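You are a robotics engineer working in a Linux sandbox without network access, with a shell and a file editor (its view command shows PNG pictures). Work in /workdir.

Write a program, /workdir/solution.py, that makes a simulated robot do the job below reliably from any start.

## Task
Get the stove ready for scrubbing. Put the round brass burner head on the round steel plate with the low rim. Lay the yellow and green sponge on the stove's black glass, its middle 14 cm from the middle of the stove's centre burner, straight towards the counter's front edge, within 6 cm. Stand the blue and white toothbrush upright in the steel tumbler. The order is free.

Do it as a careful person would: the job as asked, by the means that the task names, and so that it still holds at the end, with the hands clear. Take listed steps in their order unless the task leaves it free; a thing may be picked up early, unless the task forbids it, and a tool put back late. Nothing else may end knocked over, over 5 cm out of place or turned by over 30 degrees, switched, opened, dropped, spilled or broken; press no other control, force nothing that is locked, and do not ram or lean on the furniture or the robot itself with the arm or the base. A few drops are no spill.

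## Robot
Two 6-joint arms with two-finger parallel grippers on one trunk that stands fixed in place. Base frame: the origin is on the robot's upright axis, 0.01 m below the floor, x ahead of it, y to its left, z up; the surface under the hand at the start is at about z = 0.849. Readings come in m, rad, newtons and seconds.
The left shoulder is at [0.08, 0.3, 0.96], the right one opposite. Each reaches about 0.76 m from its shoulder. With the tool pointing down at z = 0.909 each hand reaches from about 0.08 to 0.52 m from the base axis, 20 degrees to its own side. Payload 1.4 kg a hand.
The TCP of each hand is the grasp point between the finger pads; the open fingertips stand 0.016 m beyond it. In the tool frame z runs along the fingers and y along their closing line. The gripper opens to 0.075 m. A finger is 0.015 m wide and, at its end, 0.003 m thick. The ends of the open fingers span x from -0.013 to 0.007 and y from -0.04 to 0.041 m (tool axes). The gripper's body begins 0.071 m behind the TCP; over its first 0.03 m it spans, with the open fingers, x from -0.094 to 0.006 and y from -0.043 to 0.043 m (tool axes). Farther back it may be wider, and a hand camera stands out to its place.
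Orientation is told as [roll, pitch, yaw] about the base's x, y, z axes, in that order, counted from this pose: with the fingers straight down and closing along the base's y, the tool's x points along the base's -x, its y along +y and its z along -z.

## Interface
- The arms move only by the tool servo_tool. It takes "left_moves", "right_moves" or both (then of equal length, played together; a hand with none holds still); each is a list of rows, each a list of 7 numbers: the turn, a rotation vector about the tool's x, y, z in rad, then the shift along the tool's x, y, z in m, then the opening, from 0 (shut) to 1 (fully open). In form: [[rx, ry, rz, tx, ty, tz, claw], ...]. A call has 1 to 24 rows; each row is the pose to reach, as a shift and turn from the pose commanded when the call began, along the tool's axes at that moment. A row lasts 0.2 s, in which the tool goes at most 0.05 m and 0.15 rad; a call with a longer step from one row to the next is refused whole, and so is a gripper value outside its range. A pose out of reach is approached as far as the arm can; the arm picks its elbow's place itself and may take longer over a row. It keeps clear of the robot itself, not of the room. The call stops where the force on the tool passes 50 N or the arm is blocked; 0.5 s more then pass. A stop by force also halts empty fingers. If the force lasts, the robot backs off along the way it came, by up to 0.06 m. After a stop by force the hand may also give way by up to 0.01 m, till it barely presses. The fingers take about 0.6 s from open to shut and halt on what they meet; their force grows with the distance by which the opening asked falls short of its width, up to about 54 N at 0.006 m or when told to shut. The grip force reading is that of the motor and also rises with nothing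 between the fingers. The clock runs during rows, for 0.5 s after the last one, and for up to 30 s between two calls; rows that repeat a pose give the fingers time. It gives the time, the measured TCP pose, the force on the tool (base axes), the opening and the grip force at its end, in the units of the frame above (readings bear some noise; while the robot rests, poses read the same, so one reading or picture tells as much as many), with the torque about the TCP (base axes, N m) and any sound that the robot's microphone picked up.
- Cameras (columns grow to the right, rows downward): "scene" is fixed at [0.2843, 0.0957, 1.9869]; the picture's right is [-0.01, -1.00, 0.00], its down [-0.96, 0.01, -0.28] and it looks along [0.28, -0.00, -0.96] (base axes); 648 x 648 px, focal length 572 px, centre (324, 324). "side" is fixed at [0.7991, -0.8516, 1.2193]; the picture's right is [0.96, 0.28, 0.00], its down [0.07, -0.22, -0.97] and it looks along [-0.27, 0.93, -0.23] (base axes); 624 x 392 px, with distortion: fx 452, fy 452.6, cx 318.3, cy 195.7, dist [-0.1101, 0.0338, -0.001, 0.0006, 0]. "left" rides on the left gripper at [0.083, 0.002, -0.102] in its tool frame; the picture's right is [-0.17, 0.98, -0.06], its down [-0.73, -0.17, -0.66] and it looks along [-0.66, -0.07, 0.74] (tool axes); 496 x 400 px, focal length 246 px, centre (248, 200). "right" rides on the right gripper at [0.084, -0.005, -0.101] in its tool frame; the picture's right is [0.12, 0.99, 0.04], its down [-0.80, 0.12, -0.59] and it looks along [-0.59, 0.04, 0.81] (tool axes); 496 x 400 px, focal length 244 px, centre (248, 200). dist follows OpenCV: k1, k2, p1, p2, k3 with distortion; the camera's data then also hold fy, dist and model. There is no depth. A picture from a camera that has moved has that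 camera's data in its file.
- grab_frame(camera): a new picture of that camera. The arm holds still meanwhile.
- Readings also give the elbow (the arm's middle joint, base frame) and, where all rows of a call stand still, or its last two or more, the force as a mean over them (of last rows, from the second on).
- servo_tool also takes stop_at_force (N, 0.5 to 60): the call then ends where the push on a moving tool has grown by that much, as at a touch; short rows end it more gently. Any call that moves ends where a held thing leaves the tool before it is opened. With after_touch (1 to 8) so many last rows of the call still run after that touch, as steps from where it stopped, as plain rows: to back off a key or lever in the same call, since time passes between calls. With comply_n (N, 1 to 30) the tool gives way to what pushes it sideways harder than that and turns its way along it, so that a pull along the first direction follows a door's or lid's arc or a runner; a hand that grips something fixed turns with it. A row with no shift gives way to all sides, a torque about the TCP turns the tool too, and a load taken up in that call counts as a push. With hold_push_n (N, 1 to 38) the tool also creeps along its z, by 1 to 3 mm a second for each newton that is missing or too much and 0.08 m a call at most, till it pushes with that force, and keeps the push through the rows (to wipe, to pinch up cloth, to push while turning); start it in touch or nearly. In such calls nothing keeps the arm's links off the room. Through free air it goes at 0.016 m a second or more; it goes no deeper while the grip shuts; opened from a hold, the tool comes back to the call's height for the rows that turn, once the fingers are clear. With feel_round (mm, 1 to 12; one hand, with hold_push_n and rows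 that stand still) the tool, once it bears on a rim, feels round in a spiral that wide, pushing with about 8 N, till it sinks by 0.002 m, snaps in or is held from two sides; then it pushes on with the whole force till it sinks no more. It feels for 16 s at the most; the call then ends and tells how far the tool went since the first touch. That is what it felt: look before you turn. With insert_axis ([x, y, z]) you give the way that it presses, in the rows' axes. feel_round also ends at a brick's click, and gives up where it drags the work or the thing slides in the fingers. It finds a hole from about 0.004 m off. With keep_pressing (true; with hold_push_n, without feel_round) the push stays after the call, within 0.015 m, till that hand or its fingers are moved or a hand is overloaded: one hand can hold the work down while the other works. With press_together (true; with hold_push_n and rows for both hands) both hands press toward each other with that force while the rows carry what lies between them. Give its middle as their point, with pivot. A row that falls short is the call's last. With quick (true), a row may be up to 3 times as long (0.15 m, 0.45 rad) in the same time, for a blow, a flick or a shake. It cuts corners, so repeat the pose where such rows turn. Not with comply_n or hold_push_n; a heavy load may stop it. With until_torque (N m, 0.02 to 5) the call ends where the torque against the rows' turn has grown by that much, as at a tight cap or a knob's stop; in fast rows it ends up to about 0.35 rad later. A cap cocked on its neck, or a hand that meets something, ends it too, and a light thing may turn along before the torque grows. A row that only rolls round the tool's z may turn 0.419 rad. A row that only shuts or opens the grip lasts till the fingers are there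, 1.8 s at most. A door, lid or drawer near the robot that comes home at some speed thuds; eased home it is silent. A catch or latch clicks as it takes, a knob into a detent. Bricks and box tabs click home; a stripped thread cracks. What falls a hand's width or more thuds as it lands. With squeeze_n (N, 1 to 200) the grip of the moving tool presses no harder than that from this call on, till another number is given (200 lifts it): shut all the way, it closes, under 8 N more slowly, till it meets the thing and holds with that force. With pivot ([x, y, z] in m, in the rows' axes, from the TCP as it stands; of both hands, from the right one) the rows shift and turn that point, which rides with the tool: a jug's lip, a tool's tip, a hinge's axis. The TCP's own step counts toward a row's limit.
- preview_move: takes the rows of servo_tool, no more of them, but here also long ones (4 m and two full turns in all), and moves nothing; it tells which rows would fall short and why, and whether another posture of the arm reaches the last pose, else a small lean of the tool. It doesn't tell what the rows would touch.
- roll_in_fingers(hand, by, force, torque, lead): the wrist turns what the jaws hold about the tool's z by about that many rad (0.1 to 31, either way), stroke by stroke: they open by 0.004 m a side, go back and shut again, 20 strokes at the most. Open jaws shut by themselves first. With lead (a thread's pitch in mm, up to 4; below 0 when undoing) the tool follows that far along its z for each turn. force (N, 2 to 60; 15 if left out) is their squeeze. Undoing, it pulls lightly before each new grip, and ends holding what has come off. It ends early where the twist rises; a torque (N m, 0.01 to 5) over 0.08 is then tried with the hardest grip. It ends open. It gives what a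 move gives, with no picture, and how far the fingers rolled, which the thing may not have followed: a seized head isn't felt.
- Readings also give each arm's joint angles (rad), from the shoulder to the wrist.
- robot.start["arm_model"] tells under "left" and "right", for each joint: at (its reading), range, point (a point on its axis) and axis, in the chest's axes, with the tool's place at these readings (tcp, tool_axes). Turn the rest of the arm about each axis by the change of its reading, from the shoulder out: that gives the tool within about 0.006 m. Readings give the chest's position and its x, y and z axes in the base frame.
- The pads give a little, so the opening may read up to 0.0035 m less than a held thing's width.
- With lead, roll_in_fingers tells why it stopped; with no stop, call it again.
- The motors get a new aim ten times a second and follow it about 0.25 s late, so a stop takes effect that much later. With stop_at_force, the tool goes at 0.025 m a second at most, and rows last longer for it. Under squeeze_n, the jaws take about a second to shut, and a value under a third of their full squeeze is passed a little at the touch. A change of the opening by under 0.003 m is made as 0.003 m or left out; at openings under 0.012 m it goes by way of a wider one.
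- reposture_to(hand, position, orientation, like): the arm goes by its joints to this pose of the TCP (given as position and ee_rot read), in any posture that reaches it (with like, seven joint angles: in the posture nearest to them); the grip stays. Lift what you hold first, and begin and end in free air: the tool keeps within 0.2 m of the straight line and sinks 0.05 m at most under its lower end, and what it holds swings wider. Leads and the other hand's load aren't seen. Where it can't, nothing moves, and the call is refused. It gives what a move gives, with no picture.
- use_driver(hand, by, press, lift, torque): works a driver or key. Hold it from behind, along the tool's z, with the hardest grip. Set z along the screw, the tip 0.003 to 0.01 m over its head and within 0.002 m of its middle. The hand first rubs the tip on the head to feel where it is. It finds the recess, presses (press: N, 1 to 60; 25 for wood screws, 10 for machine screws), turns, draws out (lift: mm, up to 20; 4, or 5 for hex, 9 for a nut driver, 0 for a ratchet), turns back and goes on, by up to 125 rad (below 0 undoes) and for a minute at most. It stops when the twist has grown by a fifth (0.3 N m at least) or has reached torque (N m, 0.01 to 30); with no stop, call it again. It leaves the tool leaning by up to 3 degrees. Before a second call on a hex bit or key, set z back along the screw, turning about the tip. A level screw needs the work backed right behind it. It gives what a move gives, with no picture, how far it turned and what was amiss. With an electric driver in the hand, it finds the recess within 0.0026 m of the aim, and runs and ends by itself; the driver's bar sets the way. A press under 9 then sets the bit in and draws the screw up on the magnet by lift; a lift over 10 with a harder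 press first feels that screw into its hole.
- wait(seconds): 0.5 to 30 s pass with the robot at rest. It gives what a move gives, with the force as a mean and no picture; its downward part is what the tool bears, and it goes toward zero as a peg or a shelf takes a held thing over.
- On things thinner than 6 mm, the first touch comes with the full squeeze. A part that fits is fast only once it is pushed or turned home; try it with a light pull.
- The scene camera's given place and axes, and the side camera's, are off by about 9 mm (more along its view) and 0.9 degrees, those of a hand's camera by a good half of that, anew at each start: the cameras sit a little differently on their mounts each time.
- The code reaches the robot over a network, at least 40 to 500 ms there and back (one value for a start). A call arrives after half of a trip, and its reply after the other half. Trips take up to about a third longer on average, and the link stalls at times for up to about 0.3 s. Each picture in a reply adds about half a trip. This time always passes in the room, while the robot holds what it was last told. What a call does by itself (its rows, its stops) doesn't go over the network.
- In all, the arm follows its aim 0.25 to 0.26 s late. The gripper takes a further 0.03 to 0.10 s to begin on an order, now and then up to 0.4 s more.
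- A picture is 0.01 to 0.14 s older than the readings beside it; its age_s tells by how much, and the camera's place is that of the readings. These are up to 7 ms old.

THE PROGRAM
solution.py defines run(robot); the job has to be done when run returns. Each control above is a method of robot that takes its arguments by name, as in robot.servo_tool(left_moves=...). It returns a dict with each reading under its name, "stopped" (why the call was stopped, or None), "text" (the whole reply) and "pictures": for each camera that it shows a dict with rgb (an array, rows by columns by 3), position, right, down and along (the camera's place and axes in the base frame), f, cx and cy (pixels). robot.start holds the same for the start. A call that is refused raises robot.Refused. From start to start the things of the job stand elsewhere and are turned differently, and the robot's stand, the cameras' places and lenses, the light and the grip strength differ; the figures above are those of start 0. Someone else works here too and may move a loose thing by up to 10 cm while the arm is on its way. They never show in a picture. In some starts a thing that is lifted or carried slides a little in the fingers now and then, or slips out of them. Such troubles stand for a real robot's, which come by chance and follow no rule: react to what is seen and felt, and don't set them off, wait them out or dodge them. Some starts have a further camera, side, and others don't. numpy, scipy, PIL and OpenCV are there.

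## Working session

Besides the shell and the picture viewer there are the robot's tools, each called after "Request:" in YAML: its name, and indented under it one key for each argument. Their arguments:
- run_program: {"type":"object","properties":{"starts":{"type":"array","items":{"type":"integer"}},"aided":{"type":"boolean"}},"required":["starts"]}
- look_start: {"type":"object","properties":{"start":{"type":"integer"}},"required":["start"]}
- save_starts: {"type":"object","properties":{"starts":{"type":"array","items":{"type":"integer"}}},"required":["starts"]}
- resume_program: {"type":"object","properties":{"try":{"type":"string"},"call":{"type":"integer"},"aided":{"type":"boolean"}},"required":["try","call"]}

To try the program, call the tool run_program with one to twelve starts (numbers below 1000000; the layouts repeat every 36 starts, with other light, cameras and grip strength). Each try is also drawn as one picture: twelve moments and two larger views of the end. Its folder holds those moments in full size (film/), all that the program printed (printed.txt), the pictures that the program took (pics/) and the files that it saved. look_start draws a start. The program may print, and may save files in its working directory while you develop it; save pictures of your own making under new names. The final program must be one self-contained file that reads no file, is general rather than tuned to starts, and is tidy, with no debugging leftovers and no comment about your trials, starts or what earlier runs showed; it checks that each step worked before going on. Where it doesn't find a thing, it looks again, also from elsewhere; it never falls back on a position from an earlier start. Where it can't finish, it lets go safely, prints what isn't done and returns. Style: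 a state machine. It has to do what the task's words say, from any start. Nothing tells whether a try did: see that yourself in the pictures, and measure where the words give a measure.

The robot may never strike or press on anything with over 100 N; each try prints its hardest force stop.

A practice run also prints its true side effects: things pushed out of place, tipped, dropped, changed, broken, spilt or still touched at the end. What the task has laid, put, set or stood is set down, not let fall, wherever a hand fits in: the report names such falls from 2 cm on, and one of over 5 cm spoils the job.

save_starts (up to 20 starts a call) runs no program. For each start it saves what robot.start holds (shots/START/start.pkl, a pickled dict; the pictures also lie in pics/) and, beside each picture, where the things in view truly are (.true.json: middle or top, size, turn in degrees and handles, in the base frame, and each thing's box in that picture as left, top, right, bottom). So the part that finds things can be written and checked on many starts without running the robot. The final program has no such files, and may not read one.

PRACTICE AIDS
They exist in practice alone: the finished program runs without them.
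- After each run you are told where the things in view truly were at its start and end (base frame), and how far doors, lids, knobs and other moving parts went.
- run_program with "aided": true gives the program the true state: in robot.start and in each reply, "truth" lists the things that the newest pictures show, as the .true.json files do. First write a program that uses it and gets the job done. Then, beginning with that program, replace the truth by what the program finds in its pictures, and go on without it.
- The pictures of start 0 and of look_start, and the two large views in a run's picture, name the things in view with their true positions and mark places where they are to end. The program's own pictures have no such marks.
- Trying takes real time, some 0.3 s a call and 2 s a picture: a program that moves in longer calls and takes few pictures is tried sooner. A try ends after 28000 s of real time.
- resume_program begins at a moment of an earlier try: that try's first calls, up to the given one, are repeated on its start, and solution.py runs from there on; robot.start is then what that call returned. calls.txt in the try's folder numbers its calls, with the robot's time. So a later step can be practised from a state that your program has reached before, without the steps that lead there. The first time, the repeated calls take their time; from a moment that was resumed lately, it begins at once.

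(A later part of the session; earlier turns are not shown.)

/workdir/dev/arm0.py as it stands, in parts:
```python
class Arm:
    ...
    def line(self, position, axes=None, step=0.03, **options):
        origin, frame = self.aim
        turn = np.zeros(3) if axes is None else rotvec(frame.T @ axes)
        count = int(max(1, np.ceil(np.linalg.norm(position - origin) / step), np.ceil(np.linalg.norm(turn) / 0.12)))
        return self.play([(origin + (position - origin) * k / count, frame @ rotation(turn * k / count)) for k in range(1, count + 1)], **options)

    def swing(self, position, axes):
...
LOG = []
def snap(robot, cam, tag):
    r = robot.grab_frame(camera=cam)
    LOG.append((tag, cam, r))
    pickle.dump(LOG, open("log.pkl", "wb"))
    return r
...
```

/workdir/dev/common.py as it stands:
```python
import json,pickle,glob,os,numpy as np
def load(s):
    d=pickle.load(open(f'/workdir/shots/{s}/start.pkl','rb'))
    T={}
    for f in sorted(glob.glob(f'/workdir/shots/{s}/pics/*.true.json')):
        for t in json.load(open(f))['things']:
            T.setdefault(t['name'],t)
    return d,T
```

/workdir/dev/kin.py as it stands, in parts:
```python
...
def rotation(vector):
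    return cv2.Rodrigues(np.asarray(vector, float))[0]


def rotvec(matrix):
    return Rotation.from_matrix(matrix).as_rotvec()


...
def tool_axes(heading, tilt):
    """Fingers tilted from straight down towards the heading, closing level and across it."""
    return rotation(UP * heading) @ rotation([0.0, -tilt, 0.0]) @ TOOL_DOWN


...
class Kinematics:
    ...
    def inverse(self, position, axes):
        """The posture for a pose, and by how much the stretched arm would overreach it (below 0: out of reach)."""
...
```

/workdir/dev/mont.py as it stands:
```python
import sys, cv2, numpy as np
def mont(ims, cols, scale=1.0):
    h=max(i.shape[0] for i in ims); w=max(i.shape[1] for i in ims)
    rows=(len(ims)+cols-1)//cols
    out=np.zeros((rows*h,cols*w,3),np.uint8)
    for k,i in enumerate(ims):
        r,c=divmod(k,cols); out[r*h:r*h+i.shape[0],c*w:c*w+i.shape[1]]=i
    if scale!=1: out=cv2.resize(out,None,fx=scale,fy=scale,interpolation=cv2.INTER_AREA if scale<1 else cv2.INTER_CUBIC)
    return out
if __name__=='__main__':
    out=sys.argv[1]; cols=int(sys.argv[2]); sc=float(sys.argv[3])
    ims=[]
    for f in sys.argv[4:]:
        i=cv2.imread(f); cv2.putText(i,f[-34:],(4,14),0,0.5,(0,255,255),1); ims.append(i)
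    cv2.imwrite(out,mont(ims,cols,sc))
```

Request:
run_program:
  starts: [0]
  aided: true

```text
start 0: the program ran to its end; ended at 27 s after 34 calls; force stops 0; side effects: none; picture: runs/003_start0/film.png
truly, at the start (base frame, m): small burner head middle [0.765, 0.217, 0.961], turned -83.0 degrees; steel plate middle [0.482, 0.01, 0.862], turned 65.0 degrees; sponge middle [0.492, 0.235, 0.866]; gas stove middle [0.919, 0.238, 0.906], turned -83.0 degrees; old toothbrush middle [0.454, -0.278, 0.858], turned -28.0 degrees; steel tumbler middle [0.581, -0.237, 0.896], turned -150.0 degrees; large burner knob middle [0.694, 0.273, 0.909], turned to 0.0 degrees (shut 0.0, open 170.0); small burner knob middle [0.703, 0.207, 0.909], turned to 0.0 degrees (shut 0.0, open 170.0); top stove unit pan drawer middle [0.572, 0.063, 0.73], slid to 0.0 (shut 0.0, open 0.475); medium burner knob middle [0.711, 0.142, 0.909], turned to 0.0 degrees (shut 0.0, open 170.0); large burner drip tray middle [0.808, 0.467, 0.948], turned -83.0 degrees
truly, at the end (base frame, m): small burner head middle [0.765, 0.217, 0.961], turned -83.0 degrees; steel plate middle [0.482, 0.01, 0.862], turned 65.0 degrees; sponge middle [0.492, 0.235, 0.866]; gas stove middle [0.919, 0.238, 0.906], turned -83.0 degrees; old toothbrush middle [0.454, -0.278, 0.858], turned -28.0 degrees; steel tumbler middle [0.584, -0.238, 0.896], turned -145.0 degrees; small burner knob middle [0.703, 0.207, 0.909], turned to 0.0 degrees (shut 0.0, open 170.0); large burner knob middle [0.694, 0.273, 0.909], turned to 0.0 degrees (shut 0.0, open 170.0); medium burner knob middle [0.711, 0.142, 0.909], turned to 0.0 degrees (shut 0.0, open 170.0); small burner drip tray middle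 [0.953, 0.242, 0.948], turned -83.0 degrees; pink rag middle [0.976, 0.117, 0.963], its own corners [[0.927, 0.075, 0.975], [0.973, 0.073, 0.97], [1.041, 0.159, 0.965], [0.98, 0.148, 0.984]], 24% lying open; large burner drip tray middle [0.808, 0.467, 0.948], turned -83.0 degrees; medium burner drip tray middle [0.871, -0.014, 0.948], turned -83.0 degrees; pan support middle [0.871, -0.311, 0.875], turned -78.0 degrees; top stove unit pan drawer middle [0.572, 0.063, 0.73], slid to 0.0 (shut 0.0, open 0.475); pan support middle [0.849, -0.572, 0.875], turned -93.0 degrees
truly, parts that move: large burner knob turns from 0 (shut) to 170 (open) degrees: 0 at the start, 0 to 0 on the way, 0 at the end; small burner knob turns from 0 (shut) to 170 (open) degrees: 0 at the start, 0 to 0 on the way, 0 at the end; top stove unit pan drawer slides from 0 (shut) to 475 (open) mm: 0 at the start, 0 to 0 on the way, 0 at the end; medium burner knob turns from 0 (shut) to 170 (open) degrees: 0 at the start, 0 to 0 on the way, 0 at the end
im [ 0.3977 -0.3013  1.0347] err mm [ -0.2   0.3 -24.2] deg [ 0.1 -0.2  0.1] F [-4.6 -1.5 -1.7] q [-0.01  0.44  1.16  1.53 -0.01 -0.  ] open 0.075
taken ['stopped', 'text', 'taken', 'truth', 'pictures']
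left hand would fall short: row 1 (row 1: joint 4 at its end (1 is at the shoulder); short by 0.496 m and 0.0 rad; no clear posture reaches the last pose from here)
brush0 aim [ 0.454 -0.278  1.008] err mm [-37.  -16.7  -5.8] deg [ 0.5 -1.  -0.1] F [-9.3 -0.9 -4.9] q [ 0.01  0.52  1.08  1.53 -0.01  0.01] open 0.075
brush1 aim [ 0.454 -0.228  1.008] err mm [-37.4 -18.   -6.8] deg [ 0.8 -0.9 -0.1] F [-5.9 -1.3 -3.3] q [ 0.13  0.53  1.06  1.53 -0.01  0.13] open 0.075
brush2 aim [ 0.404 -0.278  1.008] err mm [-36.3 -14.9  -8.2] deg [ 0.5 -0.2 -0.2] F [6.6 0.4 2.4] q [ 0.02  0.31  1.39  1.44 -0.01  0.02] open 0.075
brush3 aim [ 0.404 -0.278  0.938] err mm [-36.5 -15.4  -4.2] deg [ 0.5 -0.6 -0.2] F [6.1 1.1 1.9] q [ 0.01  0.3   1.66  1.17 -0.01  0.02] open 0.075
brush4 aim [ 0.4141 -0.2798  0.9873] err mm [-28.7 -13.9 -22.6] deg [  0.3 -10.8  -0.2] F [-8.7  1.  -3.6] q [ 0.01  0.54  1.24  1.53 -0.01  0.01] open 0.075
brush5 aim [ 0.4386 -0.2787  0.9322] err mm [-18.3 -15.  -16. ] deg [  0.3 -10.5  -0.2] F [-8.9  0.6 -0.4] q [ 0.01  0.71  1.16  1.44 -0.01  0.01] open 0.075
flat aim [ 0.62 -0.35  1.12] err mm [-45.1 -15.2 -38.7] deg [ 0.2 -9.9 -0.1] F [ 4.4 -0.5 -1.7] q [-0.18  0.17  2.22 -0.99 -0.18  0.04] open 0.075
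spare -0.035962878667952114
head0 aim [0.5373 0.2438 1.0201] err mm [ -2.    1.2 -21. ] deg [-0.2 -0.4  0.1] F [-8.9  0.4 -4.5] q [-0.11  0.74  0.73  1.31  0.    0.  ] open 0.075
spare -0.016352209470017587
head1 aim [0.6122 0.235  1.0123] err mm [ -3.6   1.5 -17.4] deg [-0.1 -0.6  0.1] F [-12.3   0.4  -5.1] q [-0.12  0.8   0.72  1.01  0.   -0.  ] open 0.075
spare 0.01671007501428634
head2 aim [0.6855 0.2264 1.021 ] err mm [ -2.1   1.  -34.8] deg [0.2 1.2 0. ] F [-3.8  0.3 -1.1] q [-0.12  0.8   0.92  0.49 -0.    0.  ] open 0.075
spare 0.07215664346434464
head3 aim [0.6855 0.2264 1.021 ] err mm [  1.2   0.2 -31.9] deg [0.1 0.8 0.1] F [ 8.9 -0.5  0.2] q [-0.12  0.64  1.38 -0.06 -0.   -0.  ] open 0.075
spare 0.03949654089713478
head4 aim [0.7253 0.2217 1.011 ] err mm [ -2.    1.2 -17.1] deg [-0.1 -1.   0.1] F [-13.6   1.8  -1.5] q [-0.12  0.79  1.13  0.   -0.   -0.  ] open 0.075
spare 0.011572489685020004
head5 aim [0.765 0.217 1.011] err mm [ -0.1  -0.1 -15.9] deg [-0.1 -0.8  0. ] F [-13.1   1.5  -0.8] q [-0.12  1.    0.79  0.09 -0.   -0.  ] open 0.075
```

```bash
cd /workdir; ls runs/003_start0 runs/003_start0/pics | tr '\n' ' '; head -c 2500 runs/003_start0/printed.txt; head -8 runs/003_start0/calls.txt | cut -c1-200; cat > dev/viewlog.py <<'E'
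import pickle,sys,cv2,re
from mont import mont
L=pickle.load(open(sys.argv[1]+'/log.pkl','rb'))
ims=[]
for tag,cam,r in L:
    if re.search(sys.argv[2],cam+':'+tag):
        i=r['pictures'][cam]['rgb'][:,:,::-1].copy(); cv2.putText(i,cam+':'+tag,(4,14),0,0.5,(0,255,255),1); ims.append(i)
cv2.imwrite('/workdir/dev/'+sys.argv[5],mont(ims,int(sys.argv[3]),float(sys.argv[4])))
E
python3 dev/viewlog.py runs/003_start0 '^(left|right)' 4 0.9 m1.png;  python3 dev/viewlog.py runs/003_start0 '^side:(flat|end)' 2 1.5 m2.png
```

```text
runs/003_start0: calls.txt film film.png log.pkl pics printed.txt solution.py  runs/003_start0/pics: 000_left.json 000_left.png 000_right.json 000_right.png 000_scene.json 000_scene.png 000_side.json 000_side.png 003_side.json 003_side.png 006_right.json 006_right.png 009_right.json 009_right.png 011_right.json 011_right.png 013_right.json 013_right.png 015_right.json 015_right.png 018_right.json 018_right.png 021_side.json 021_side.png 023_scene.json 023_scene.png 025_left.json 025_left.png 027_left.json 027_left.png 029_left.json 029_left.png 032_left.json 032_left.png 034_left.json 034_left.png 036_left.json 036_left.png 037_side.json 037_side.png 038_scene.json 038_scene.png up aim [0.3972 0.2975 1.0362] err mm [ -1.5   0.1 -28.1] deg [ 0.   0.3 -0.2] F [-3.   0.3 -2.8] q [-0.    0.44  1.18  1.53  0.01  0.  ] open 0.075
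t: 1.8
left_position: [0.3957, 0.2976, 1.0081]
left_ee_rot: [-0.007, 0.0, -0.011]
left_contact_force: [-3.0, 0.3, -2.8]
left_wrist_torque: [0.01, -0.05, -0.03]
left_opening: 0.075
left_grip_force: 0.1
left_joint angles: [0.005, 0.44, 0.0, 1.175, 1.529, 1.564, -0.005]
left_elbow: [0.192, 0.299, 1.199]
left hand out of reach, approached as far as the arm can: row 6 (row 6: joint 4 at its end (1 is at the shoulder); short by 0.025 m and 0.0 rad)
right_position: [0.3977, -0.3015, 0.8847]
right_ee_rot: [0.007, -0.005, -0.004]
right_contact_force: [-0.6, -0.6, 0.0]
right_wrist_torque: [0.02, 0.0, 0.02]
right_opening: 0.075
right_grip_force: 0.0
right_joint angles: [-0.009, 0.466, 0.0, 1.63, 1.042, 1.564, -0.003]
right_elbow: [0.199, -0.3011, 1.1961]
left joints allow a turn about the tool's z of: [2.094, -2.094]
chest position: [-0.0, 0.0002, 0.9602]
chest axes: [[1.0, 0.0, 0.0], [0.0, 1.0, 0.0], [0.0, 0.0, 1.0]] [] ['stopped', 'text', 't', 'left_position', 'left_ee_rot', 'left_contact_force', 'left_wrist_torque', 'left_opening', 'left_grip_force', 'left_joint angles', 'left_elbow', 'left hand out of reach, approached as far as the arm can', 'right_position', 'right_ee_rot', 'right_contact_force', 'right_wrist_torque', 'right_opening', 'right_grip_force', 'right_joint angles', 'right_elbow', "left joints allow a turn about the tool's z of", 'chest position', 'chest axes', 'truth', 'pictures']
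up aim [ 0.3977 -0.3013  1.0347] err mm [ -0.2   0.3 -24.2] deg [ 0.1 -0.2  0.1] F [-4.6 -1.5 -1.7] q [-0.01  0.44  1.16  1.53 -0.01 -0.  ] open 0.075
taken ['stopped', 'text', 'taken', 'truth', 'pictures']
left hand would fall short: row 1 (row 1: joint 4 at its end (1 is at the shoulder); short by 0.496 m and 0.0 rad; no clear posture reaches the last pose from here)
brush0 aim [ 0.454 -0.278  1.008] err mm [-37.  -16.7  -5.8] deg [ 0.5 -1.  -0.1] F [-9.3 -0.9 -4.9] q [ 0.01  0.52  1.08  1.53 -0.01  0.01] open 0.075
brush1 aim [ 0.454 -0.228  1.008] err mm [-37.4 -18.   -6.8] deg [ 0.8 -0.9 -0.1] F [-5.9 -1.3 -3.3] q [ 0.13  0.53  1.06  1.53 -0.01  0.13] open 0.075
brush2 aim [ 0.404 -0.278  1.008] err mm [-36.3 -14.9  -8.2] deg [ 0.5 -0.2 -0.2] F [6.6 0.4 2.4] q [ 0.02  0.31  1.39  1.44 -0.01  0.02] open 0.075
brush3 aim [ 0.404 -0.278  0.938] err mm [-36.5 -15.4  -4.2] deg [ 0.5 -0.6 -0.2] F [6.1 1.1 1.9] q [ 0.01  0.3   1.61 1.8 s servo_tool
2 3.5 s servo_tool
3 3.7 s grab_frame
4 3.9 s preview_move
5 4.8 s servo_tool
6 5.0 s grab_frame
7 6.1 s servo_tool
8 6.3 s grab_frame
```

View /workdir/dev/m1.png

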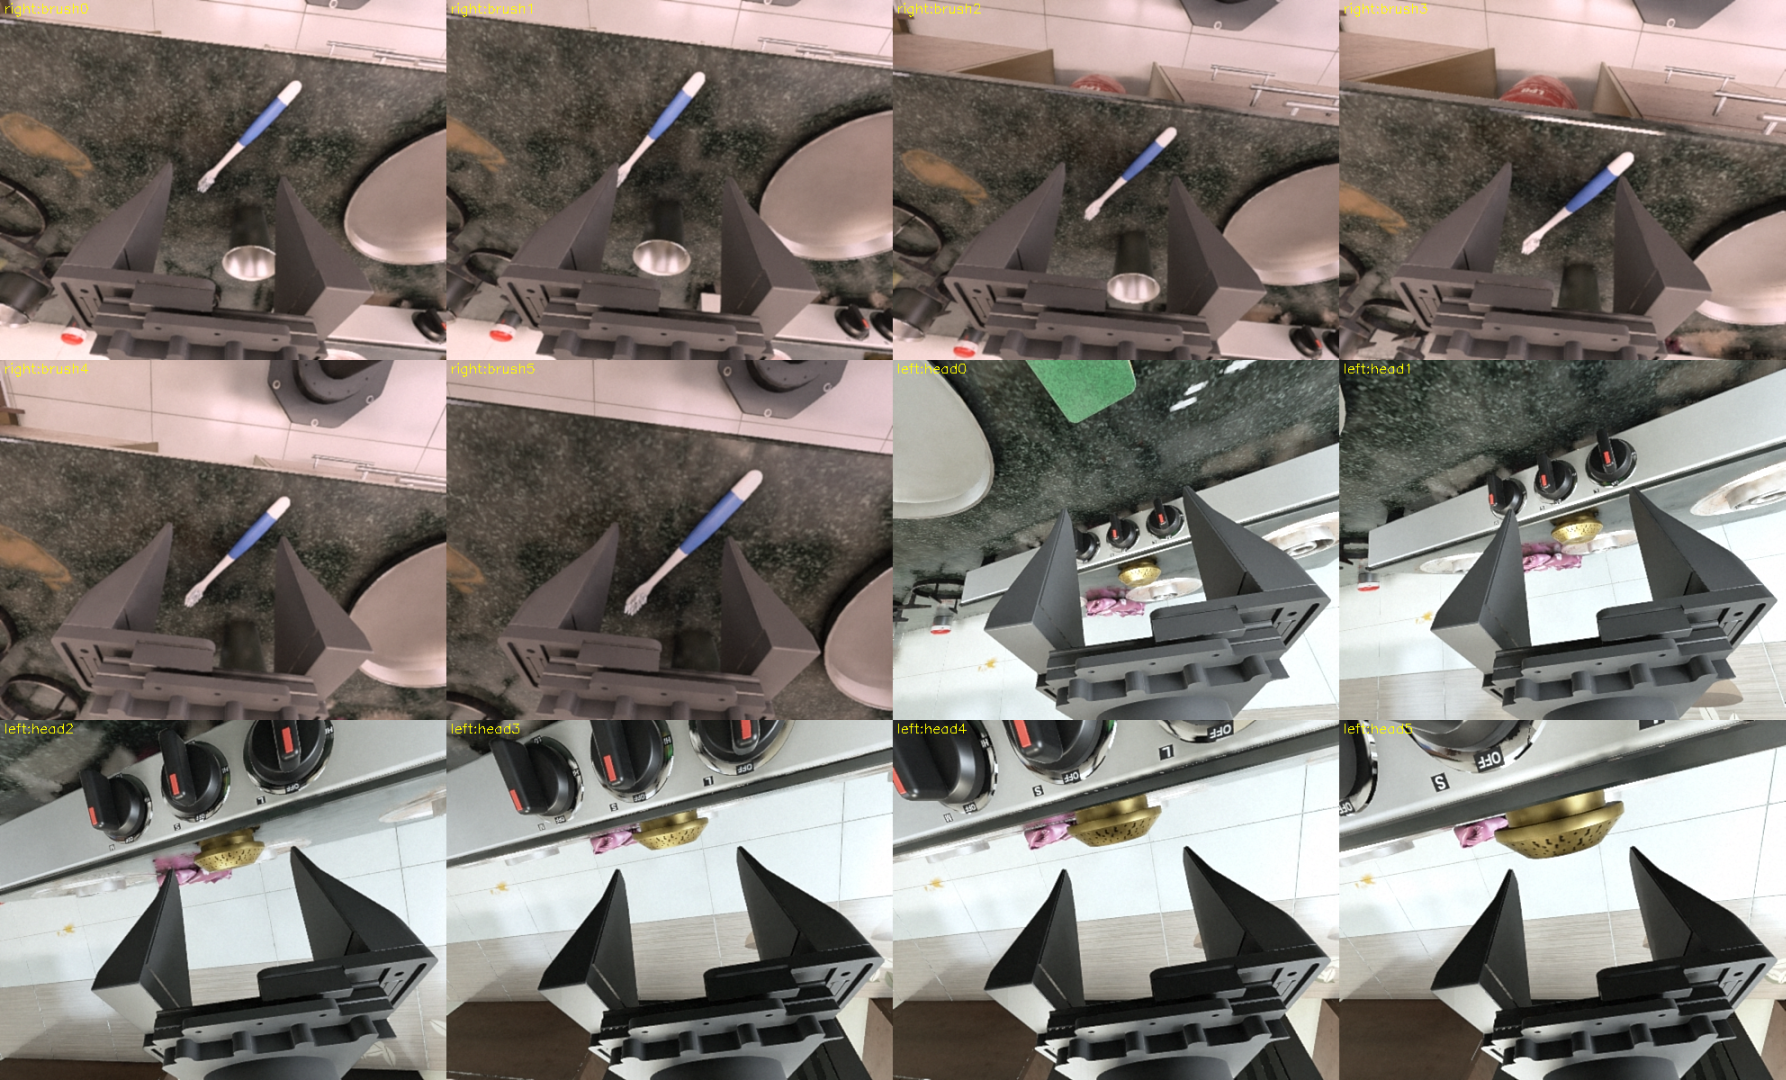

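View /workdir/dev/m2.png

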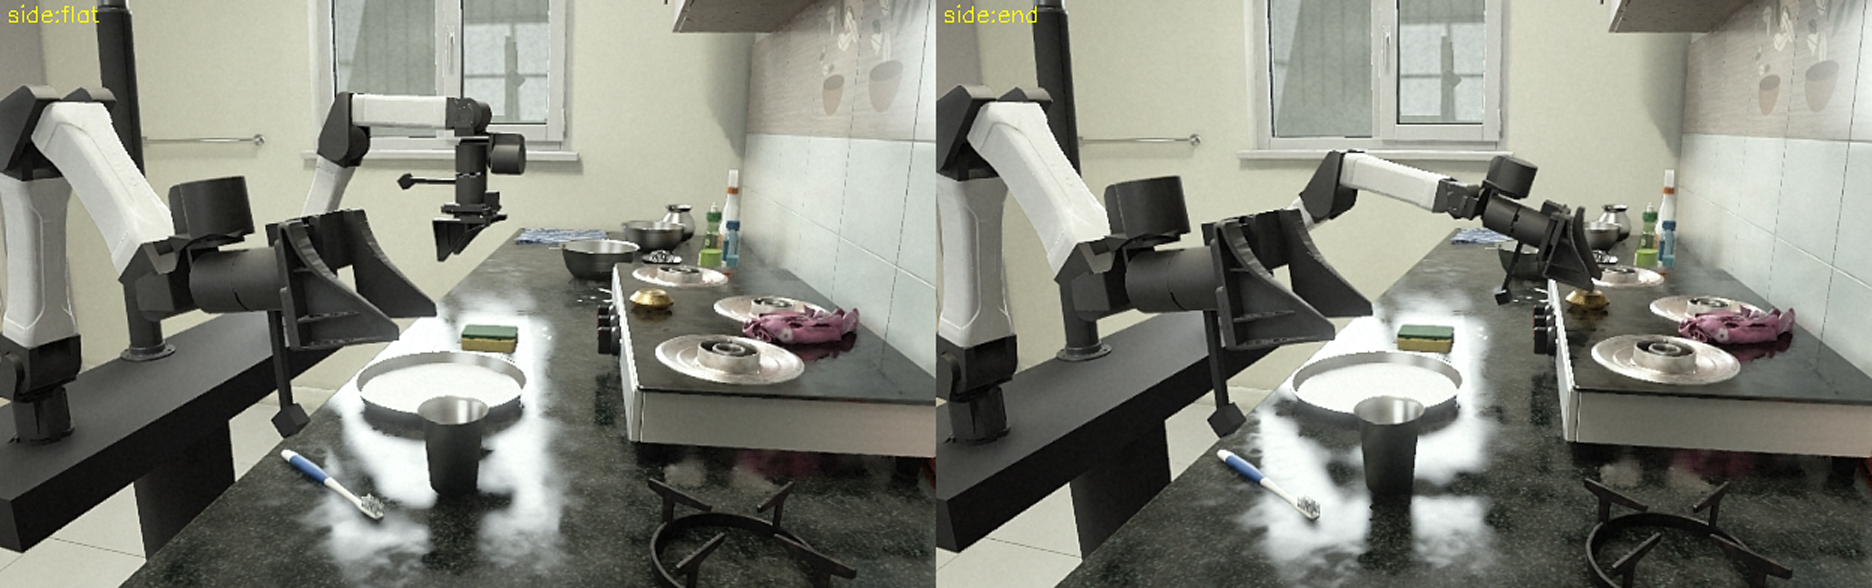

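```bash
cd /workdir/dev; cat > exp2.py <<'E'


def run(robot):
    L, Rr = Arm(robot, "left"), Arm(robot, "right")
    rng = np.random.default_rng(1)
    for A in (L, Rr):
        A.line(np.array([*A.aim[0][:2], 1.0]))
    for A, s in ((L, 1), (Rr, -1)):
        poses = [((0.38, 0.3, 1.01), 0, 0.15), ((0.38, 0.24, 1.01), 0, 0.15), ((0.38, 0.18, 1.01), 0, 0.15), ((0.38, 0.24, 1.01), 0, 0.15), ((0.43, 0.24, 1.01), 0, 0.15), ((0.38, 0.24, 1.01), 0, 0.15),
                 ((0.38, 0.24, 1.04), 0, 0.15), ((0.38, 0.24, 1.01), 0, 0.15), ((0.38, 0.24, 0.98), 0, 0.15), ((0.38, 0.24, 1.01), 0, 0.15),
                 ((0.42, 0.2, 1.0), -0.6, 0.15), ((0.42, 0.2, 1.0), -1.2, 0.1), ((0.42, 0.2, 1.0), -1.8, 0.0), ((0.42, 0.2, 1.0), -0.6, 0.15), ((0.42, 0.2, 1.0), 0.6, 0.15), ((0.42, 0.2, 1.0), 1.2, 0.1),
                 ((0.45, 0.15, 1.02), -0.4, 0.35), ((0.50, 0.2, 1.03), -0.2, 0.5), ((0.52, 0.3, 1.03), 0, 0.5), ((0.42, 0.3, 1.08), 0, 0.5), ((0.38, 0.3, 1.01), 0, 0.15)]
        for k, (p, hd, tilt) in enumerate(poses):
            p = np.array(p) * [1, s, 1]; ax = tool_axes(hd * s, tilt)
            q, spare = A.kin.inverse(p, ax)
            if spare < 0.003 or (q < A.kin.LOW + 0.02).any() or (q > A.kin.HIGH - 0.02).any():
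                print("skip", k); continue
            A.swing(p, ax); snap(robot, A.hand, str(k)); LOG[-1][2]["state"] = (A.position, A.axes, A.q, A.aim)
E
cat kin.py arm0.py exp2.py > ../solution.py
```

```text
(no output)
```

Request:
run_program:
  starts: [0,12]

```text
start 0: the program ran to its end; ended at 75 s after 86 calls; force stops 0; side effects: none; picture: runs/004_start0/film.png
truly, at the start (base frame, m): small burner head middle [0.765, 0.217, 0.961], turned -83.0 degrees; steel plate middle [0.482, 0.01, 0.862], turned 65.0 degrees; sponge middle [0.492, 0.235, 0.866]; gas stove middle [0.919, 0.238, 0.906], turned -83.0 degrees; old toothbrush middle [0.454, -0.278, 0.858], turned -28.0 degrees; steel tumbler middle [0.581, -0.237, 0.896], turned -150.0 degrees; large burner knob middle [0.694, 0.273, 0.909], turned to 0.0 degrees (shut 0.0, open 170.0); small burner knob middle [0.703, 0.207, 0.909], turned to 0.0 degrees (shut 0.0, open 170.0); top stove unit pan drawer middle [0.572, 0.063, 0.73], slid to 0.0 (shut 0.0, open 0.475); medium burner knob middle [0.711, 0.142, 0.909], turned to 0.0 degrees (shut 0.0, open 170.0); large burner drip tray middle [0.808, 0.467, 0.948], turned -83.0 degrees
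truly, at the end (base frame, m): small burner head middle [0.765, 0.217, 0.961], turned -83.0 degrees; steel plate middle [0.482, 0.01, 0.862], turned 65.0 degrees; sponge middle [0.492, 0.235, 0.866]; gas stove middle [0.919, 0.238, 0.906], turned -83.0 degrees; old toothbrush middle [0.454, -0.278, 0.858], turned -28.0 degrees; steel tumbler middle [0.581, -0.237, 0.896], turned -150.0 degrees; large burner knob middle [0.694, 0.273, 0.909], turned to 0.0 degrees (shut 0.0, open 170.0); small burner knob middle [0.703, 0.207, 0.909], turned to 0.0 degrees (shut 0.0, open 170.0); medium burner knob middle [0.711, 0.142, 0.909], turned to 0.0 degrees (shut 0.0, open 170.0); top stove unit pan drawer middle [0.572, 0.063, 0.73], slid to 0.0 (shut 0.0, open 0.475)
truly, parts that move: large burner knob turns from 0 (shut) to 170 (open) degrees: 0 at the start, 0 to 0 on the way, 0 at the end; small burner knob turns from 0 (shut) to 170 (open) degrees: 0 at the start, 0 to 0 on the way, 0 at the end; top stove unit pan drawer slides from 0 (shut) to 475 (open) mm: 0 at the start, 0 to 0 on the way, 0 at the end; medium burner knob turns from 0 (shut) to 170 (open) degrees: 0 at the start, 0 to 0 on the way, 0 at the end

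start 12: the program ran to its end; ended at 87 s after 86 calls; force stops 0; side effects: tumbler tipped; tumbler was pushed out of place; picture: runs/004_start12/film.png
truly, at the start (base frame, m): small burner head middle [0.758, 0.257, 0.955], turned -105.0 degrees; steel plate middle [0.467, 0.12, 0.856], turned 169.0 degrees; sponge middle [0.451, 0.316, 0.859]; gas stove middle [0.908, 0.217, 0.9], turned -105.0 degrees; old toothbrush middle [0.45, -0.131, 0.851], turned 153.0 degrees; steel tumbler middle [0.418, -0.284, 0.889], turned 149.0 degrees; top stove unit pan drawer middle [0.558, 0.126, 0.723], slid to 0.0 (shut 0.0, open 0.475); pan support middle [0.783, -0.297, 0.869], turned -89.0 degrees; medium burner knob middle [0.679, 0.208, 0.903], turned to 0.0 degrees (shut 0.0, open 170.0); small burner knob middle [0.696, 0.272, 0.903], turned to 0.0 degrees (shut 0.0, open 170.0); pan support middle [0.577, -0.606, 0.869], turned -77.0 degrees; large burner knob middle [0.714, 0.336, 0.903], turned to 0.0 degrees (shut 0.0, open 170.0); pan support middle [0.824, -0.527, 0.869], turned -73.0 degrees; medium burner drip tray middle [0.765, 0.003, 0.941], turned -105.0 degrees
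truly, at the end (base frame, m): small burner head middle [0.758, 0.257, 0.955], turned -105.0 degrees; steel plate middle [0.467, 0.12, 0.856], turned 169.0 degrees; sponge middle [0.451, 0.316, 0.859]; gas stove middle [0.908, 0.217, 0.9], turned -105.0 degrees; old toothbrush middle [0.45, -0.131, 0.851], turned 153.0 degrees; steel tumbler middle [0.353, -0.313, 0.874], turned 118.0 degrees; medium burner knob middle [0.679, 0.208, 0.903], turned to 0.0 degrees (shut 0.0, open 170.0); small burner knob middle [0.696, 0.272, 0.903], turned to 0.0 degrees (shut 0.0, open 170.0); large burner knob middle [0.714, 0.336, 0.903], turned to 0.0 degrees (shut 0.0, open 170.0); pan support middle [0.577, -0.606, 0.869], turned -77.0 degrees; top stove unit pan drawer middle [0.558, 0.126, 0.723], slid to 0.0 (shut 0.0, open 0.475); pan support middle [0.783, -0.297, 0.869], turned -89.0 degrees
truly, parts that move: top stove unit pan drawer slides from 0 (shut) to 475 (open) mm: 0 at the start, 0 to 0 on the way, 0 at the end; medium burner knob turns from 0 (shut) to 170 (open) degrees: 0 at the start, 0 to 0 on the way, 0 at the end; small burner knob turns from 0 (shut) to 170 (open) degrees: 0 at the start, 0 to 0 on the way, 0 at the end; large burner knob turns from 0 (shut) to 170 (open) degrees: 0 at the start, 0 to 0 on the way, 0 at the end
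```

```bash
cd /workdir/dev; cat > ba.py <<'E'
import sys,pickle,cv2,numpy as np
from common import *
from kin import *
from scipy.optimize import least_squares
from scipy.sparse import lil_matrix
np.set_printoptions(precision=1,suppress=True,linewidth=200)
run,s=sys.argv[1],int(sys.argv[2])
L=pickle.load(open(run+'/log.pkl','rb')); d,T=load(s)
z0=T['gas stove']['foot_top_z'][0]
sift=cv2.SIFT_create(contrastThreshold=0.015)
V=[]
for tag,cam,r in L:
    p=r['pictures'][cam]; g=cv2.cvtColor(p['rgb'],cv2.COLOR_RGB2GRAY)
    R=np.array([p['right'],p['down'],p['along']]).T
    kp,de=sift.detectAndCompute(g,None); uv=np.array([k.pt for k in kp])+0.25
    V.append(dict(tag=tag,cam=cam,R=R,c=np.array(p['position']),f=p['f'],n=np.c_[(uv-[p['cx'],p['cy']])/p['f'],np.ones(len(uv))],de=de,rgb=p['rgb'],st=r['state'],pp=np.array([p['cx'],p['cy']])))
def hit(R,c,n,z):
    w=n@R.T; return c+w*((z-c[2])/w[:,2])[:,None]
M=[]; bf=cv2.BFMatcher()
for i in range(len(V)):
  for j in range(i+1,len(V)):
    a,b=V[i],V[j]
    m=[x for x,y in bf.knnMatch(a['de'],b['de'],k=2) if x.distance<0.75*y.distance]
    if len(m)<15: continue
    na=a['n'][[x.queryIdx for x in m]]; nb=b['n'][[x.trainIdx for x in m]]
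    pa,pb=hit(a['R'],a['c'],na,z0),hit(b['R'],b['c'],nb,z0)
    ok=(np.linalg.norm(pa-pb,axis=1)<0.07)&(pa[:,0]>0.37)&(pa[:,0]<0.66)&(np.linalg.norm(pa-a['c'],axis=1)<.5)
    if a['cam']==b['cam']: ok&=np.linalg.norm(na-nb,axis=1)>0.012
    if ok.sum()<15: continue
    H,inl=cv2.findHomography(na[ok,:2],nb[ok,:2],cv2.RANSAC,0.004)
    if H is None or inl.sum()<15: continue
    k=np.flatnonzero(ok)[inl.ravel()>0]; k=np.random.permutation(k)[:40]
    M.append((i,j,na[k],nb[k]))
anch=[]
for i,v in enumerate(V):
    hsv=cv2.cvtColor(v['rgb'],cv2.COLOR_RGB2HSV)
    for name,mask,z,pt in (('b',(hsv[...,0]>105)&(hsv[...,0]<130)&(hsv[...,1]>70)&(hsv[...,2]>60),z0+.006,T['old toothbrush']['handles'][0]),('s',(hsv[...,0]>50)&(hsv[...,0]<80)&(hsv[...,1]>70)&(hsv[...,2]>90),T['sponge']['top_z'],T['sponge']['centre'])):
        n,lab,st,ce=cv2.connectedComponentsWithStats(cv2.morphologyEx(mask.astype(np.uint8),cv2.MORPH_OPEN,np.ones((3,3))))
        if n<2: continue
        k=1+st[1:,4].argmax()
        if st[k,4]<300 or st[k,1]<2 or st[k,1]+st[k,3]>150 or st[k,0]<2 or st[k,0]+st[k,2]>494: continue
        c=max(cv2.findContours((lab==k).astype(np.uint8),0,1)[0],key=len)[:,0]+.5
        anch.append((i,np.c_[(c-v['pp'])/v['f'],np.ones(len(c))],z,np.array(pt[:2]),name))
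print(len(M),[(a[0],a[4]) for a in anch])
def poses(x): return [(rotation(x[6*i:6*i+3])@v['R'],v['c']+x[6*i+3:6*i+6]) for i,v in enumerate(V)]
def res(x):
    P=poses(x); out=[]
    for i,j,na,nb in M:
        q=(hit(*P[i],na,z0)-P[j][1])@P[j][0]; out.append(((q[:,:2]/q[:,2:]-nb[:,:2])*250).ravel())
    for i,n,z,pt,_ in anch:
        m=cv2.moments((hit(*P[i],n,z)[:,:2]-pt).astype(np.float32)*1000); out.append(np.array([m['m10'],m['m01']])/m['m00']*3)
    out.append(x*np.tile([1,1,1,5,5,5],len(V)))
    return np.concatenate(out)
S=lil_matrix((len(res(np.zeros(6*len(V)))),6*len(V))); r=0
for i,j,na,nb in M: S[r:r+2*len(na),6*i:6*i+6]=1; S[r:r+2*len(na),6*j:6*j+6]=1; r+=2*len(na)
for a in anch: S[r:r+2,6*a[0]:6*a[0]+6]=1; r+=2
x=np.zeros(6*len(V))
for it in range(8):
    r0=res(x); J=np.array([(res(x+1e-5*e)-r0)/1e-5 for e in np.eye(len(x))]).T
    w=1/np.sqrt(1+(r0/(1 if it>2 else 10))**2)
    x-=np.linalg.solve((J*w[:,None]**2).T@J,(J*w[:,None]**2).T@r0)
print('med',np.median(np.abs(res(x))))
out=[]
for i,(v,(R,c)) in enumerate(zip(V,poses(x))):
    p,ax,q,aim=v['st']; E=R@v['R'].T; tcp=c+E@(p-v['c'])
    out.append((v['cam'],q,rotvec(E),tcp-p))
    print(v['cam'][0],v['tag'],'rot base',np.degrees(rotvec(E)),'tool',np.degrees(ax.T@rotvec(E)),'tcp mm',(tcp-p)*1000,'| track',(p-aim[0])*1000)
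pickle.dump(out,open(run+'/ba.pkl','wb'))
E
time python3 ba.py ../runs/004_start0 0; python3 ba.py ../runs/004_start12 12 | cut -c1-130 | awk 'NR<3|| NR%2==0'
```

```text
Traceback (most recent call last):
  File "/workdir/dev/ba.py", line 16, in <module>
    V.append(dict(tag=tag,cam=cam,R=R,c=np.array(p['position']),f=p['f'],n=np.c_[(uv-[p['cx'],p['cy']])/p['f'],np.ones(len(uv))],de=de,rgb=p['rgb'],st=r['state'],pp=np.array([p['cx'],p['cy']])))
                                                                                                                                                       ~^^^^^^^^^
KeyError: 'state'

real	0m3.223s
user	0m4.835s
sys	0m0.336s
Traceback (most recent call last):
  File "/workdir/dev/ba.py", line 16, in <module>
    V.append(dict(tag=tag,cam=cam,R=R,c=np.array(p['position']),f=p['f'],n=np.c_[(uv-[p['cx'],p['cy']])/p['f'],np.ones(len(uv))],de=de,rgb=p['rgb'],st=r['state'],pp=np.array([p['cx'],p['cy']])))
                                                                                                                                                       ~^^^^^^^^^
KeyError: 'state'
```

```bash
cd /workdir/dev; sed -i "s/^for tag,cam,r in L:/for tag,cam,r in L[:-1]:/" ba.py; time python3 ba.py ../runs/004_start0 0; python3 ba.py ../runs/004_start12 12 | cut -c1-130 | awk 'NR<3|| NR%2==0'
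```

```text
320 [(10, 's'), (11, 's'), (13, 's'), (23, 'b'), (25, 'b'), (27, 'b'), (31, 'b'), (32, 'b'), (33, 'b'), (34, 'b')]
med 0.1445687751816145
l 0 rot base [ 0.1 -0.3 -1. ] tool [ 0.  -0.3  1. ] tcp mm [-23.9   2.   34. ] | track [ 1.5 -1.2 -1.7]
l 1 rot base [ 0.3 -0.3 -0.8] tool [-0.2 -0.3  0.8] tcp mm [-23.2  -4.2  33.7] | track [-1.7 -1.1  0. ]
l 2 rot base [ 0.4 -0.3 -0.8] tool [-0.3 -0.3  0.8] tcp mm [-22.  -10.6  33.7] | track [-0.9 -0.7  1.2]
l 3 rot base [ 0.4 -0.3 -0.9] tool [-0.3 -0.3  0.9] tcp mm [-23.   -4.8  33.6] | track [ 0.1 -1.6  0.1]
l 4 rot base [ 0.4 -0.3 -0.9] tool [-0.3 -0.3  1. ] tcp mm [-17.3  -4.1  34.2] | track [-0.9 -0.3  2.8]
l 5 rot base [ 0.3 -0.3 -0.7] tool [-0.2 -0.3  0.7] tcp mm [-22.4  -3.2  33.6] | track [ 2.8 -0.3 -0.7]
l 6 rot base [ 0.4 -0.4 -0.7] tool [-0.3 -0.4  0.7] tcp mm [-23.   -3.6  37.4] | track [ 0.7 -0.9  1.4]
l 7 rot base [ 0.3 -0.2 -0.8] tool [-0.2 -0.2  0.8] tcp mm [-22.3  -3.8  33.3] | track [ 1.4 -0.4 -3.6]
l 8 rot base [ 0.3 -0.3 -0.8] tool [-0.2 -0.3  0.9] tcp mm [-22.7  -4.   29.9] | track [ 1.8 -0.3 -2.2]
l 9 rot base [ 0.3 -0.3 -0.8] tool [-0.2 -0.3  0.9] tcp mm [-22.8  -4.3  33.4] | track [ 0.6  0.6 -2.6]
l 10 rot base [ 0.4 -0.5 -0.6] tool [-0.5 -0.2  0.7] tcp mm [-16.4  -1.1  32.9] | track [-0.9  2.6  1.5]
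l 11 rot base [ 0.1 -0.5 -0.6] tool [-0.4 -0.1  0.7] tcp mm [-12.1   1.7  33.2] | track [0.8 1.8 1.4]
l 12 rot base [-0.  -0.2 -0.7] tool [-0.2  0.   0.7] tcp mm [-6.8 -0.4 32.8] | track [ 2.  -2.  -3.7]
l 13 rot base [ 0.4 -0.5 -1. ] tool [-0.4 -0.2  1.1] tcp mm [-16.9  -3.3  32.5] | track [-1.6 -0.1 -2. ]
l 14 rot base [ 0.3 -0.1 -1. ] tool [-0.1 -0.3  1. ] tcp mm [-15.6 -14.2  31.8] | track [ 1.6 -2.7 -3.3]
l 15 rot base [ 0.3 -0.1 -1. ] tool [ 0.1 -0.3  1. ] tcp mm [-10.2 -16.1  31.9] | track [ 1.9 -0.1 -3.9]
l 16 rot base [ 0.8 -0.5 -0.6] tool [-0.6 -0.1  0.9] tcp mm [-15.6  -6.8  33. ] | track [-2.4  3.1  1.7]
l 17 rot base [ 1.  -0.4 -0.7] tool [-0.5 -0.2  1.1] tcp mm [-13.9  -4.6  30.7] | track [ 0.2 -1.7 -2. ]
l 18 rot base [ 0.8 -0.  -0.7] tool [-0.4 -0.   1. ] tcp mm [-12.9   4.9  32.6] | track [-1.1  0.6  2.1]
l 19 rot base [ 0.9 -0.2 -0.7] tool [-0.4 -0.2  1.1] tcp mm [-24.4   2.7  38.2] | track [4.5 1.5 0.4]
l 20 rot base [ 0.2 -0.4 -0.8] tool [-0.  -0.4  0.8] tcp mm [-24.3   3.5  34.5] | track [2.1 1.  4.3]
r 0 rot base [-2.8  1.4 12.5] tool [  1.    1.4 -12.8] tcp mm [-1.9 -8.5  1.2] | track [ 1.8 -0.2 -1.9]
r 1 rot base [-3.3  0.9 12.5] tool [  1.4   1.1 -12.8] tcp mm [-11.  -12.5   1.4] | track [-1.2  0.1 -0.2]
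r 2 rot base [-3.7  0.5 12.5] tool [  1.8   0.6 -12.9] tcp mm [-20.6 -15.3   0.9] | track [-1.5 -0.2  0.8]
r 3 rot base [-3.5  1.  12.7] tool [  1.7   0.9 -13.1] tcp mm [-11.5 -10.6   1.1] | track [ 0.2 -0.1 -2.9]
r 4 rot base [-3.4  1.  12.7] tool [  1.4   1.  -13.1] tcp mm [-13.5  -1.3   1.9] | track [-0.5  0.3  0.7]
r 5 rot base [-3.4  1.  12.5] tool [  1.6   1.  -12.9] tcp mm [-10.5 -11.8   0.9] | track [ 1.9 -3.1 -1. ]
r 6 rot base [-3.4  1.  12.5] tool [  1.5   0.9 -12.9] tcp mm [-10.9 -12.3   0.9] | track [-1.5 -1.1  0.2]
r 7 rot base [-3.4  1.  12.5] tool [  1.6   1.  -12.9] tcp mm [-11.1 -12.1   1.1] | track [ 1.4  0.6 -1. ]
r 8 rot base [-3.4  1.  12.5] tool [  1.6   1.  -12.9] tcp mm [-11.1 -12.1   1.7] | track [ 1.   0.6 -1.9]
r 9 rot base [-3.4  1.  12.5] tool [  1.6   0.9 -12.9] tcp mm [-11.  -12.3   1.1] | track [-0.7 -0.3 -3.5]
r 10 rot base [-3.6  0.4 12.4] tool [  0.8   2.2 -12.7] tcp mm [-15.2  -9.    2. ] | track [-1.  -2.1  1.3]
r 11 rot base [-3.5  0.2 12.6] tool [ -0.1   3.2 -12.7] tcp mm [-11.4  -7.6   2.7] | track [ 0.7 -2.4  1.4]
r 12 rot base [-3.3  0.3 12.8] tool [ -1.2   3.2 -12.8] tcp mm [-9.4 -4.1  3. ] | track [ 2.2  0.8 -3.6]
r 13 rot base [-3.6  0.4 12.8] tool [  0.9   2.4 -13.1] tcp mm [-16.1  -7.1   1.8] | track [-2.3 -0.2  0.5]
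r 14 rot base [-3.5  1.1 12.9] tool [  1.7  -1.  -13.3] tcp mm [-21.4  -2.2   0.9] | track [ 0.3  2.8 -1.9]
r 15 rot base [-3.3  1.3 13.1] tool [  1.1  -2.6 -13.3] tcp mm [-20.7   1.    0.5] | track [ 1.6  1.2 -4.2]
r 16 rot base [-4.2  0.2 11.9] tool [ -0.5   1.7 -12.5] tcp mm [-26.5  -5.3  -2. ] | track [ 0.2 -3.   1.3]
r 17 rot base [-4.1  0.8 11.8] tool [ -2.2   1.6 -12.2] tcp mm [-23.7   8.6  -3.5] | track [-0.9  1.7 -1.9]
r 18 rot base [-3.5  1.6 11.6] tool [ -2.6   1.6 -11.9] tcp mm [-8.7 17.4 -3.2] | track [-1.8  0.2  2.1]
r 19 rot base [-3.5  1.5 11.6] tool [ -2.5   1.5 -11.8] tcp mm [-5.9 -0.9 -4.6] | track [ 2.2  0.4 -2. ]
304 [(2, 's'), (4, 's'), (6, 's'), (20, 's'), (38, 'b'), (40, 'b')]
med 0.1227553957943309
l 1 rot base [ 1.7 -0.3 -0.2] tool [-1.6 -0.3  0.4] tcp mm [-5.   1.5 11.2] | track [-2.1  1.   0.3]
l 3 rot base [ 1.9 -0.4 -0.3] tool [-1.8 -0.4  0.5] tcp mm [-4.9  0.  10.6] | track [ 0.9 -0.4 -1.7]
l 5 rot base [ 1.8 -0.3 -0.1] tool [-1.8 -0.3  0.3] tcp mm [-4.4  1.6 10.9] | track [ 1.1  1.6 -1.6]
l 7 rot base [ 1.8 -0.3 -0.1] tool [-1.8 -0.3  0.3] tcp mm [-4.3  1.5 10.8] | track [ 1.6  1.7 -1.8]
l 9 rot base [ 1.8 -0.4 -0.1] tool [-1.8 -0.4  0.3] tcp mm [-4.6  1.9 10.6] | track [ 0.   1.7 -2.7]
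l 11 rot base [ 2.1 -0.9 -0.3] tool [-1.5  1.6  0.4] tcp mm [-4.4 -0.3 10.5] | track [0.1 1.2 1.5]
l 13 rot base [ 1.9 -0.5 -0.4] tool [-1.8  0.7  0.7] tcp mm [-5.2 -2.1 10.9] | track [-1.9  0.9  0.1]
l 15 rot base [ 1.9 -0.5 -0.6] tool [-0.2 -1.9  0.6] tcp mm [-2.4 -3.4  9.5] | track [ 1.1 -1.  -2.8]
l 17 rot base [ 1.1 -0.2  0.1] tool [-1.   0.   0.4] tcp mm [-4.7 -5.1 10.3] | track [-2.1 -0.9 -1.8]
l 19 rot base [0.9 0.2 0.3] tool [-0.9  0.2  0.2] tcp mm [-3.7  2.2 13.3] | track [ 3.4  1.  -1.5]
r 0 rot base [-0.4 -0.8  1.7] tool [ 0.2 -0.8 -1.7] tcp mm [ 5.9 11.1 -6.6] | track [  0.6   0.3 -75.2]
r 2 rot base [-0.1 -0.9  1.5] tool [-0.1 -0.9 -1.6] tcp mm [ 7.9  6.7 -6.7] | track [ -2.4  -0.3 -73. ]
r 4 rot base [-0.4 -0.9  1.7] tool [ 0.1 -0.9 -1.8] tcp mm [ 4.7  9.  -6.4] | track [ -3.2  -0.3 -72.9]
r 6 rot base [-0.3 -0.9  1.5] tool [ 0.1 -0.9 -1.5] tcp mm [ 6.7  8.  -7.9] | track [ -1.6  -2.4 -81.1]
r 8 rot base [-0.4 -0.9  1.5] tool [ 0.1 -0.9 -1.5] tcp mm [ 7.1  8.3 -5.3] | track [  1.2  -1.3 -70.2]
r 10 rot base [-0.4 -1.1  1.4] tool [ 0.8 -0.7 -1.5] tcp mm [ 4.6  7.5 -6.2] | track [ -1.3  -2.5 -72.6]
r 12 rot base [-0.1 -1.3  1.4] tool [ 1.2  0.4 -1.4] tcp mm [ 0.3  7.3 -6.6] | track [ -0.4  -0.2 -77.7]
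r 14 rot base [ 0.1 -0.6  1.8] tool [-0.6 -0.5 -1.8] tcp mm [ 5.9  6.1 -6.3] | track [ -1.2   1.7 -77.3]
r 16 rot base [-0.8 -1.   1.3] tool [ 0.7 -0.6 -1.6] tcp mm [ 4.7  4.9 -5.8] | track [ -3.7  -4.1 -79. ]
r 18 rot base [-1.3 -0.7  1.3] tool [ 0.4 -0.7 -1.8] tcp mm [ 0.3  9.2 -4.7] | track [ -1.8  -0.5 -71.8]
real	0m54.031s
user	1m37.877s
sys	0m0.692s
```

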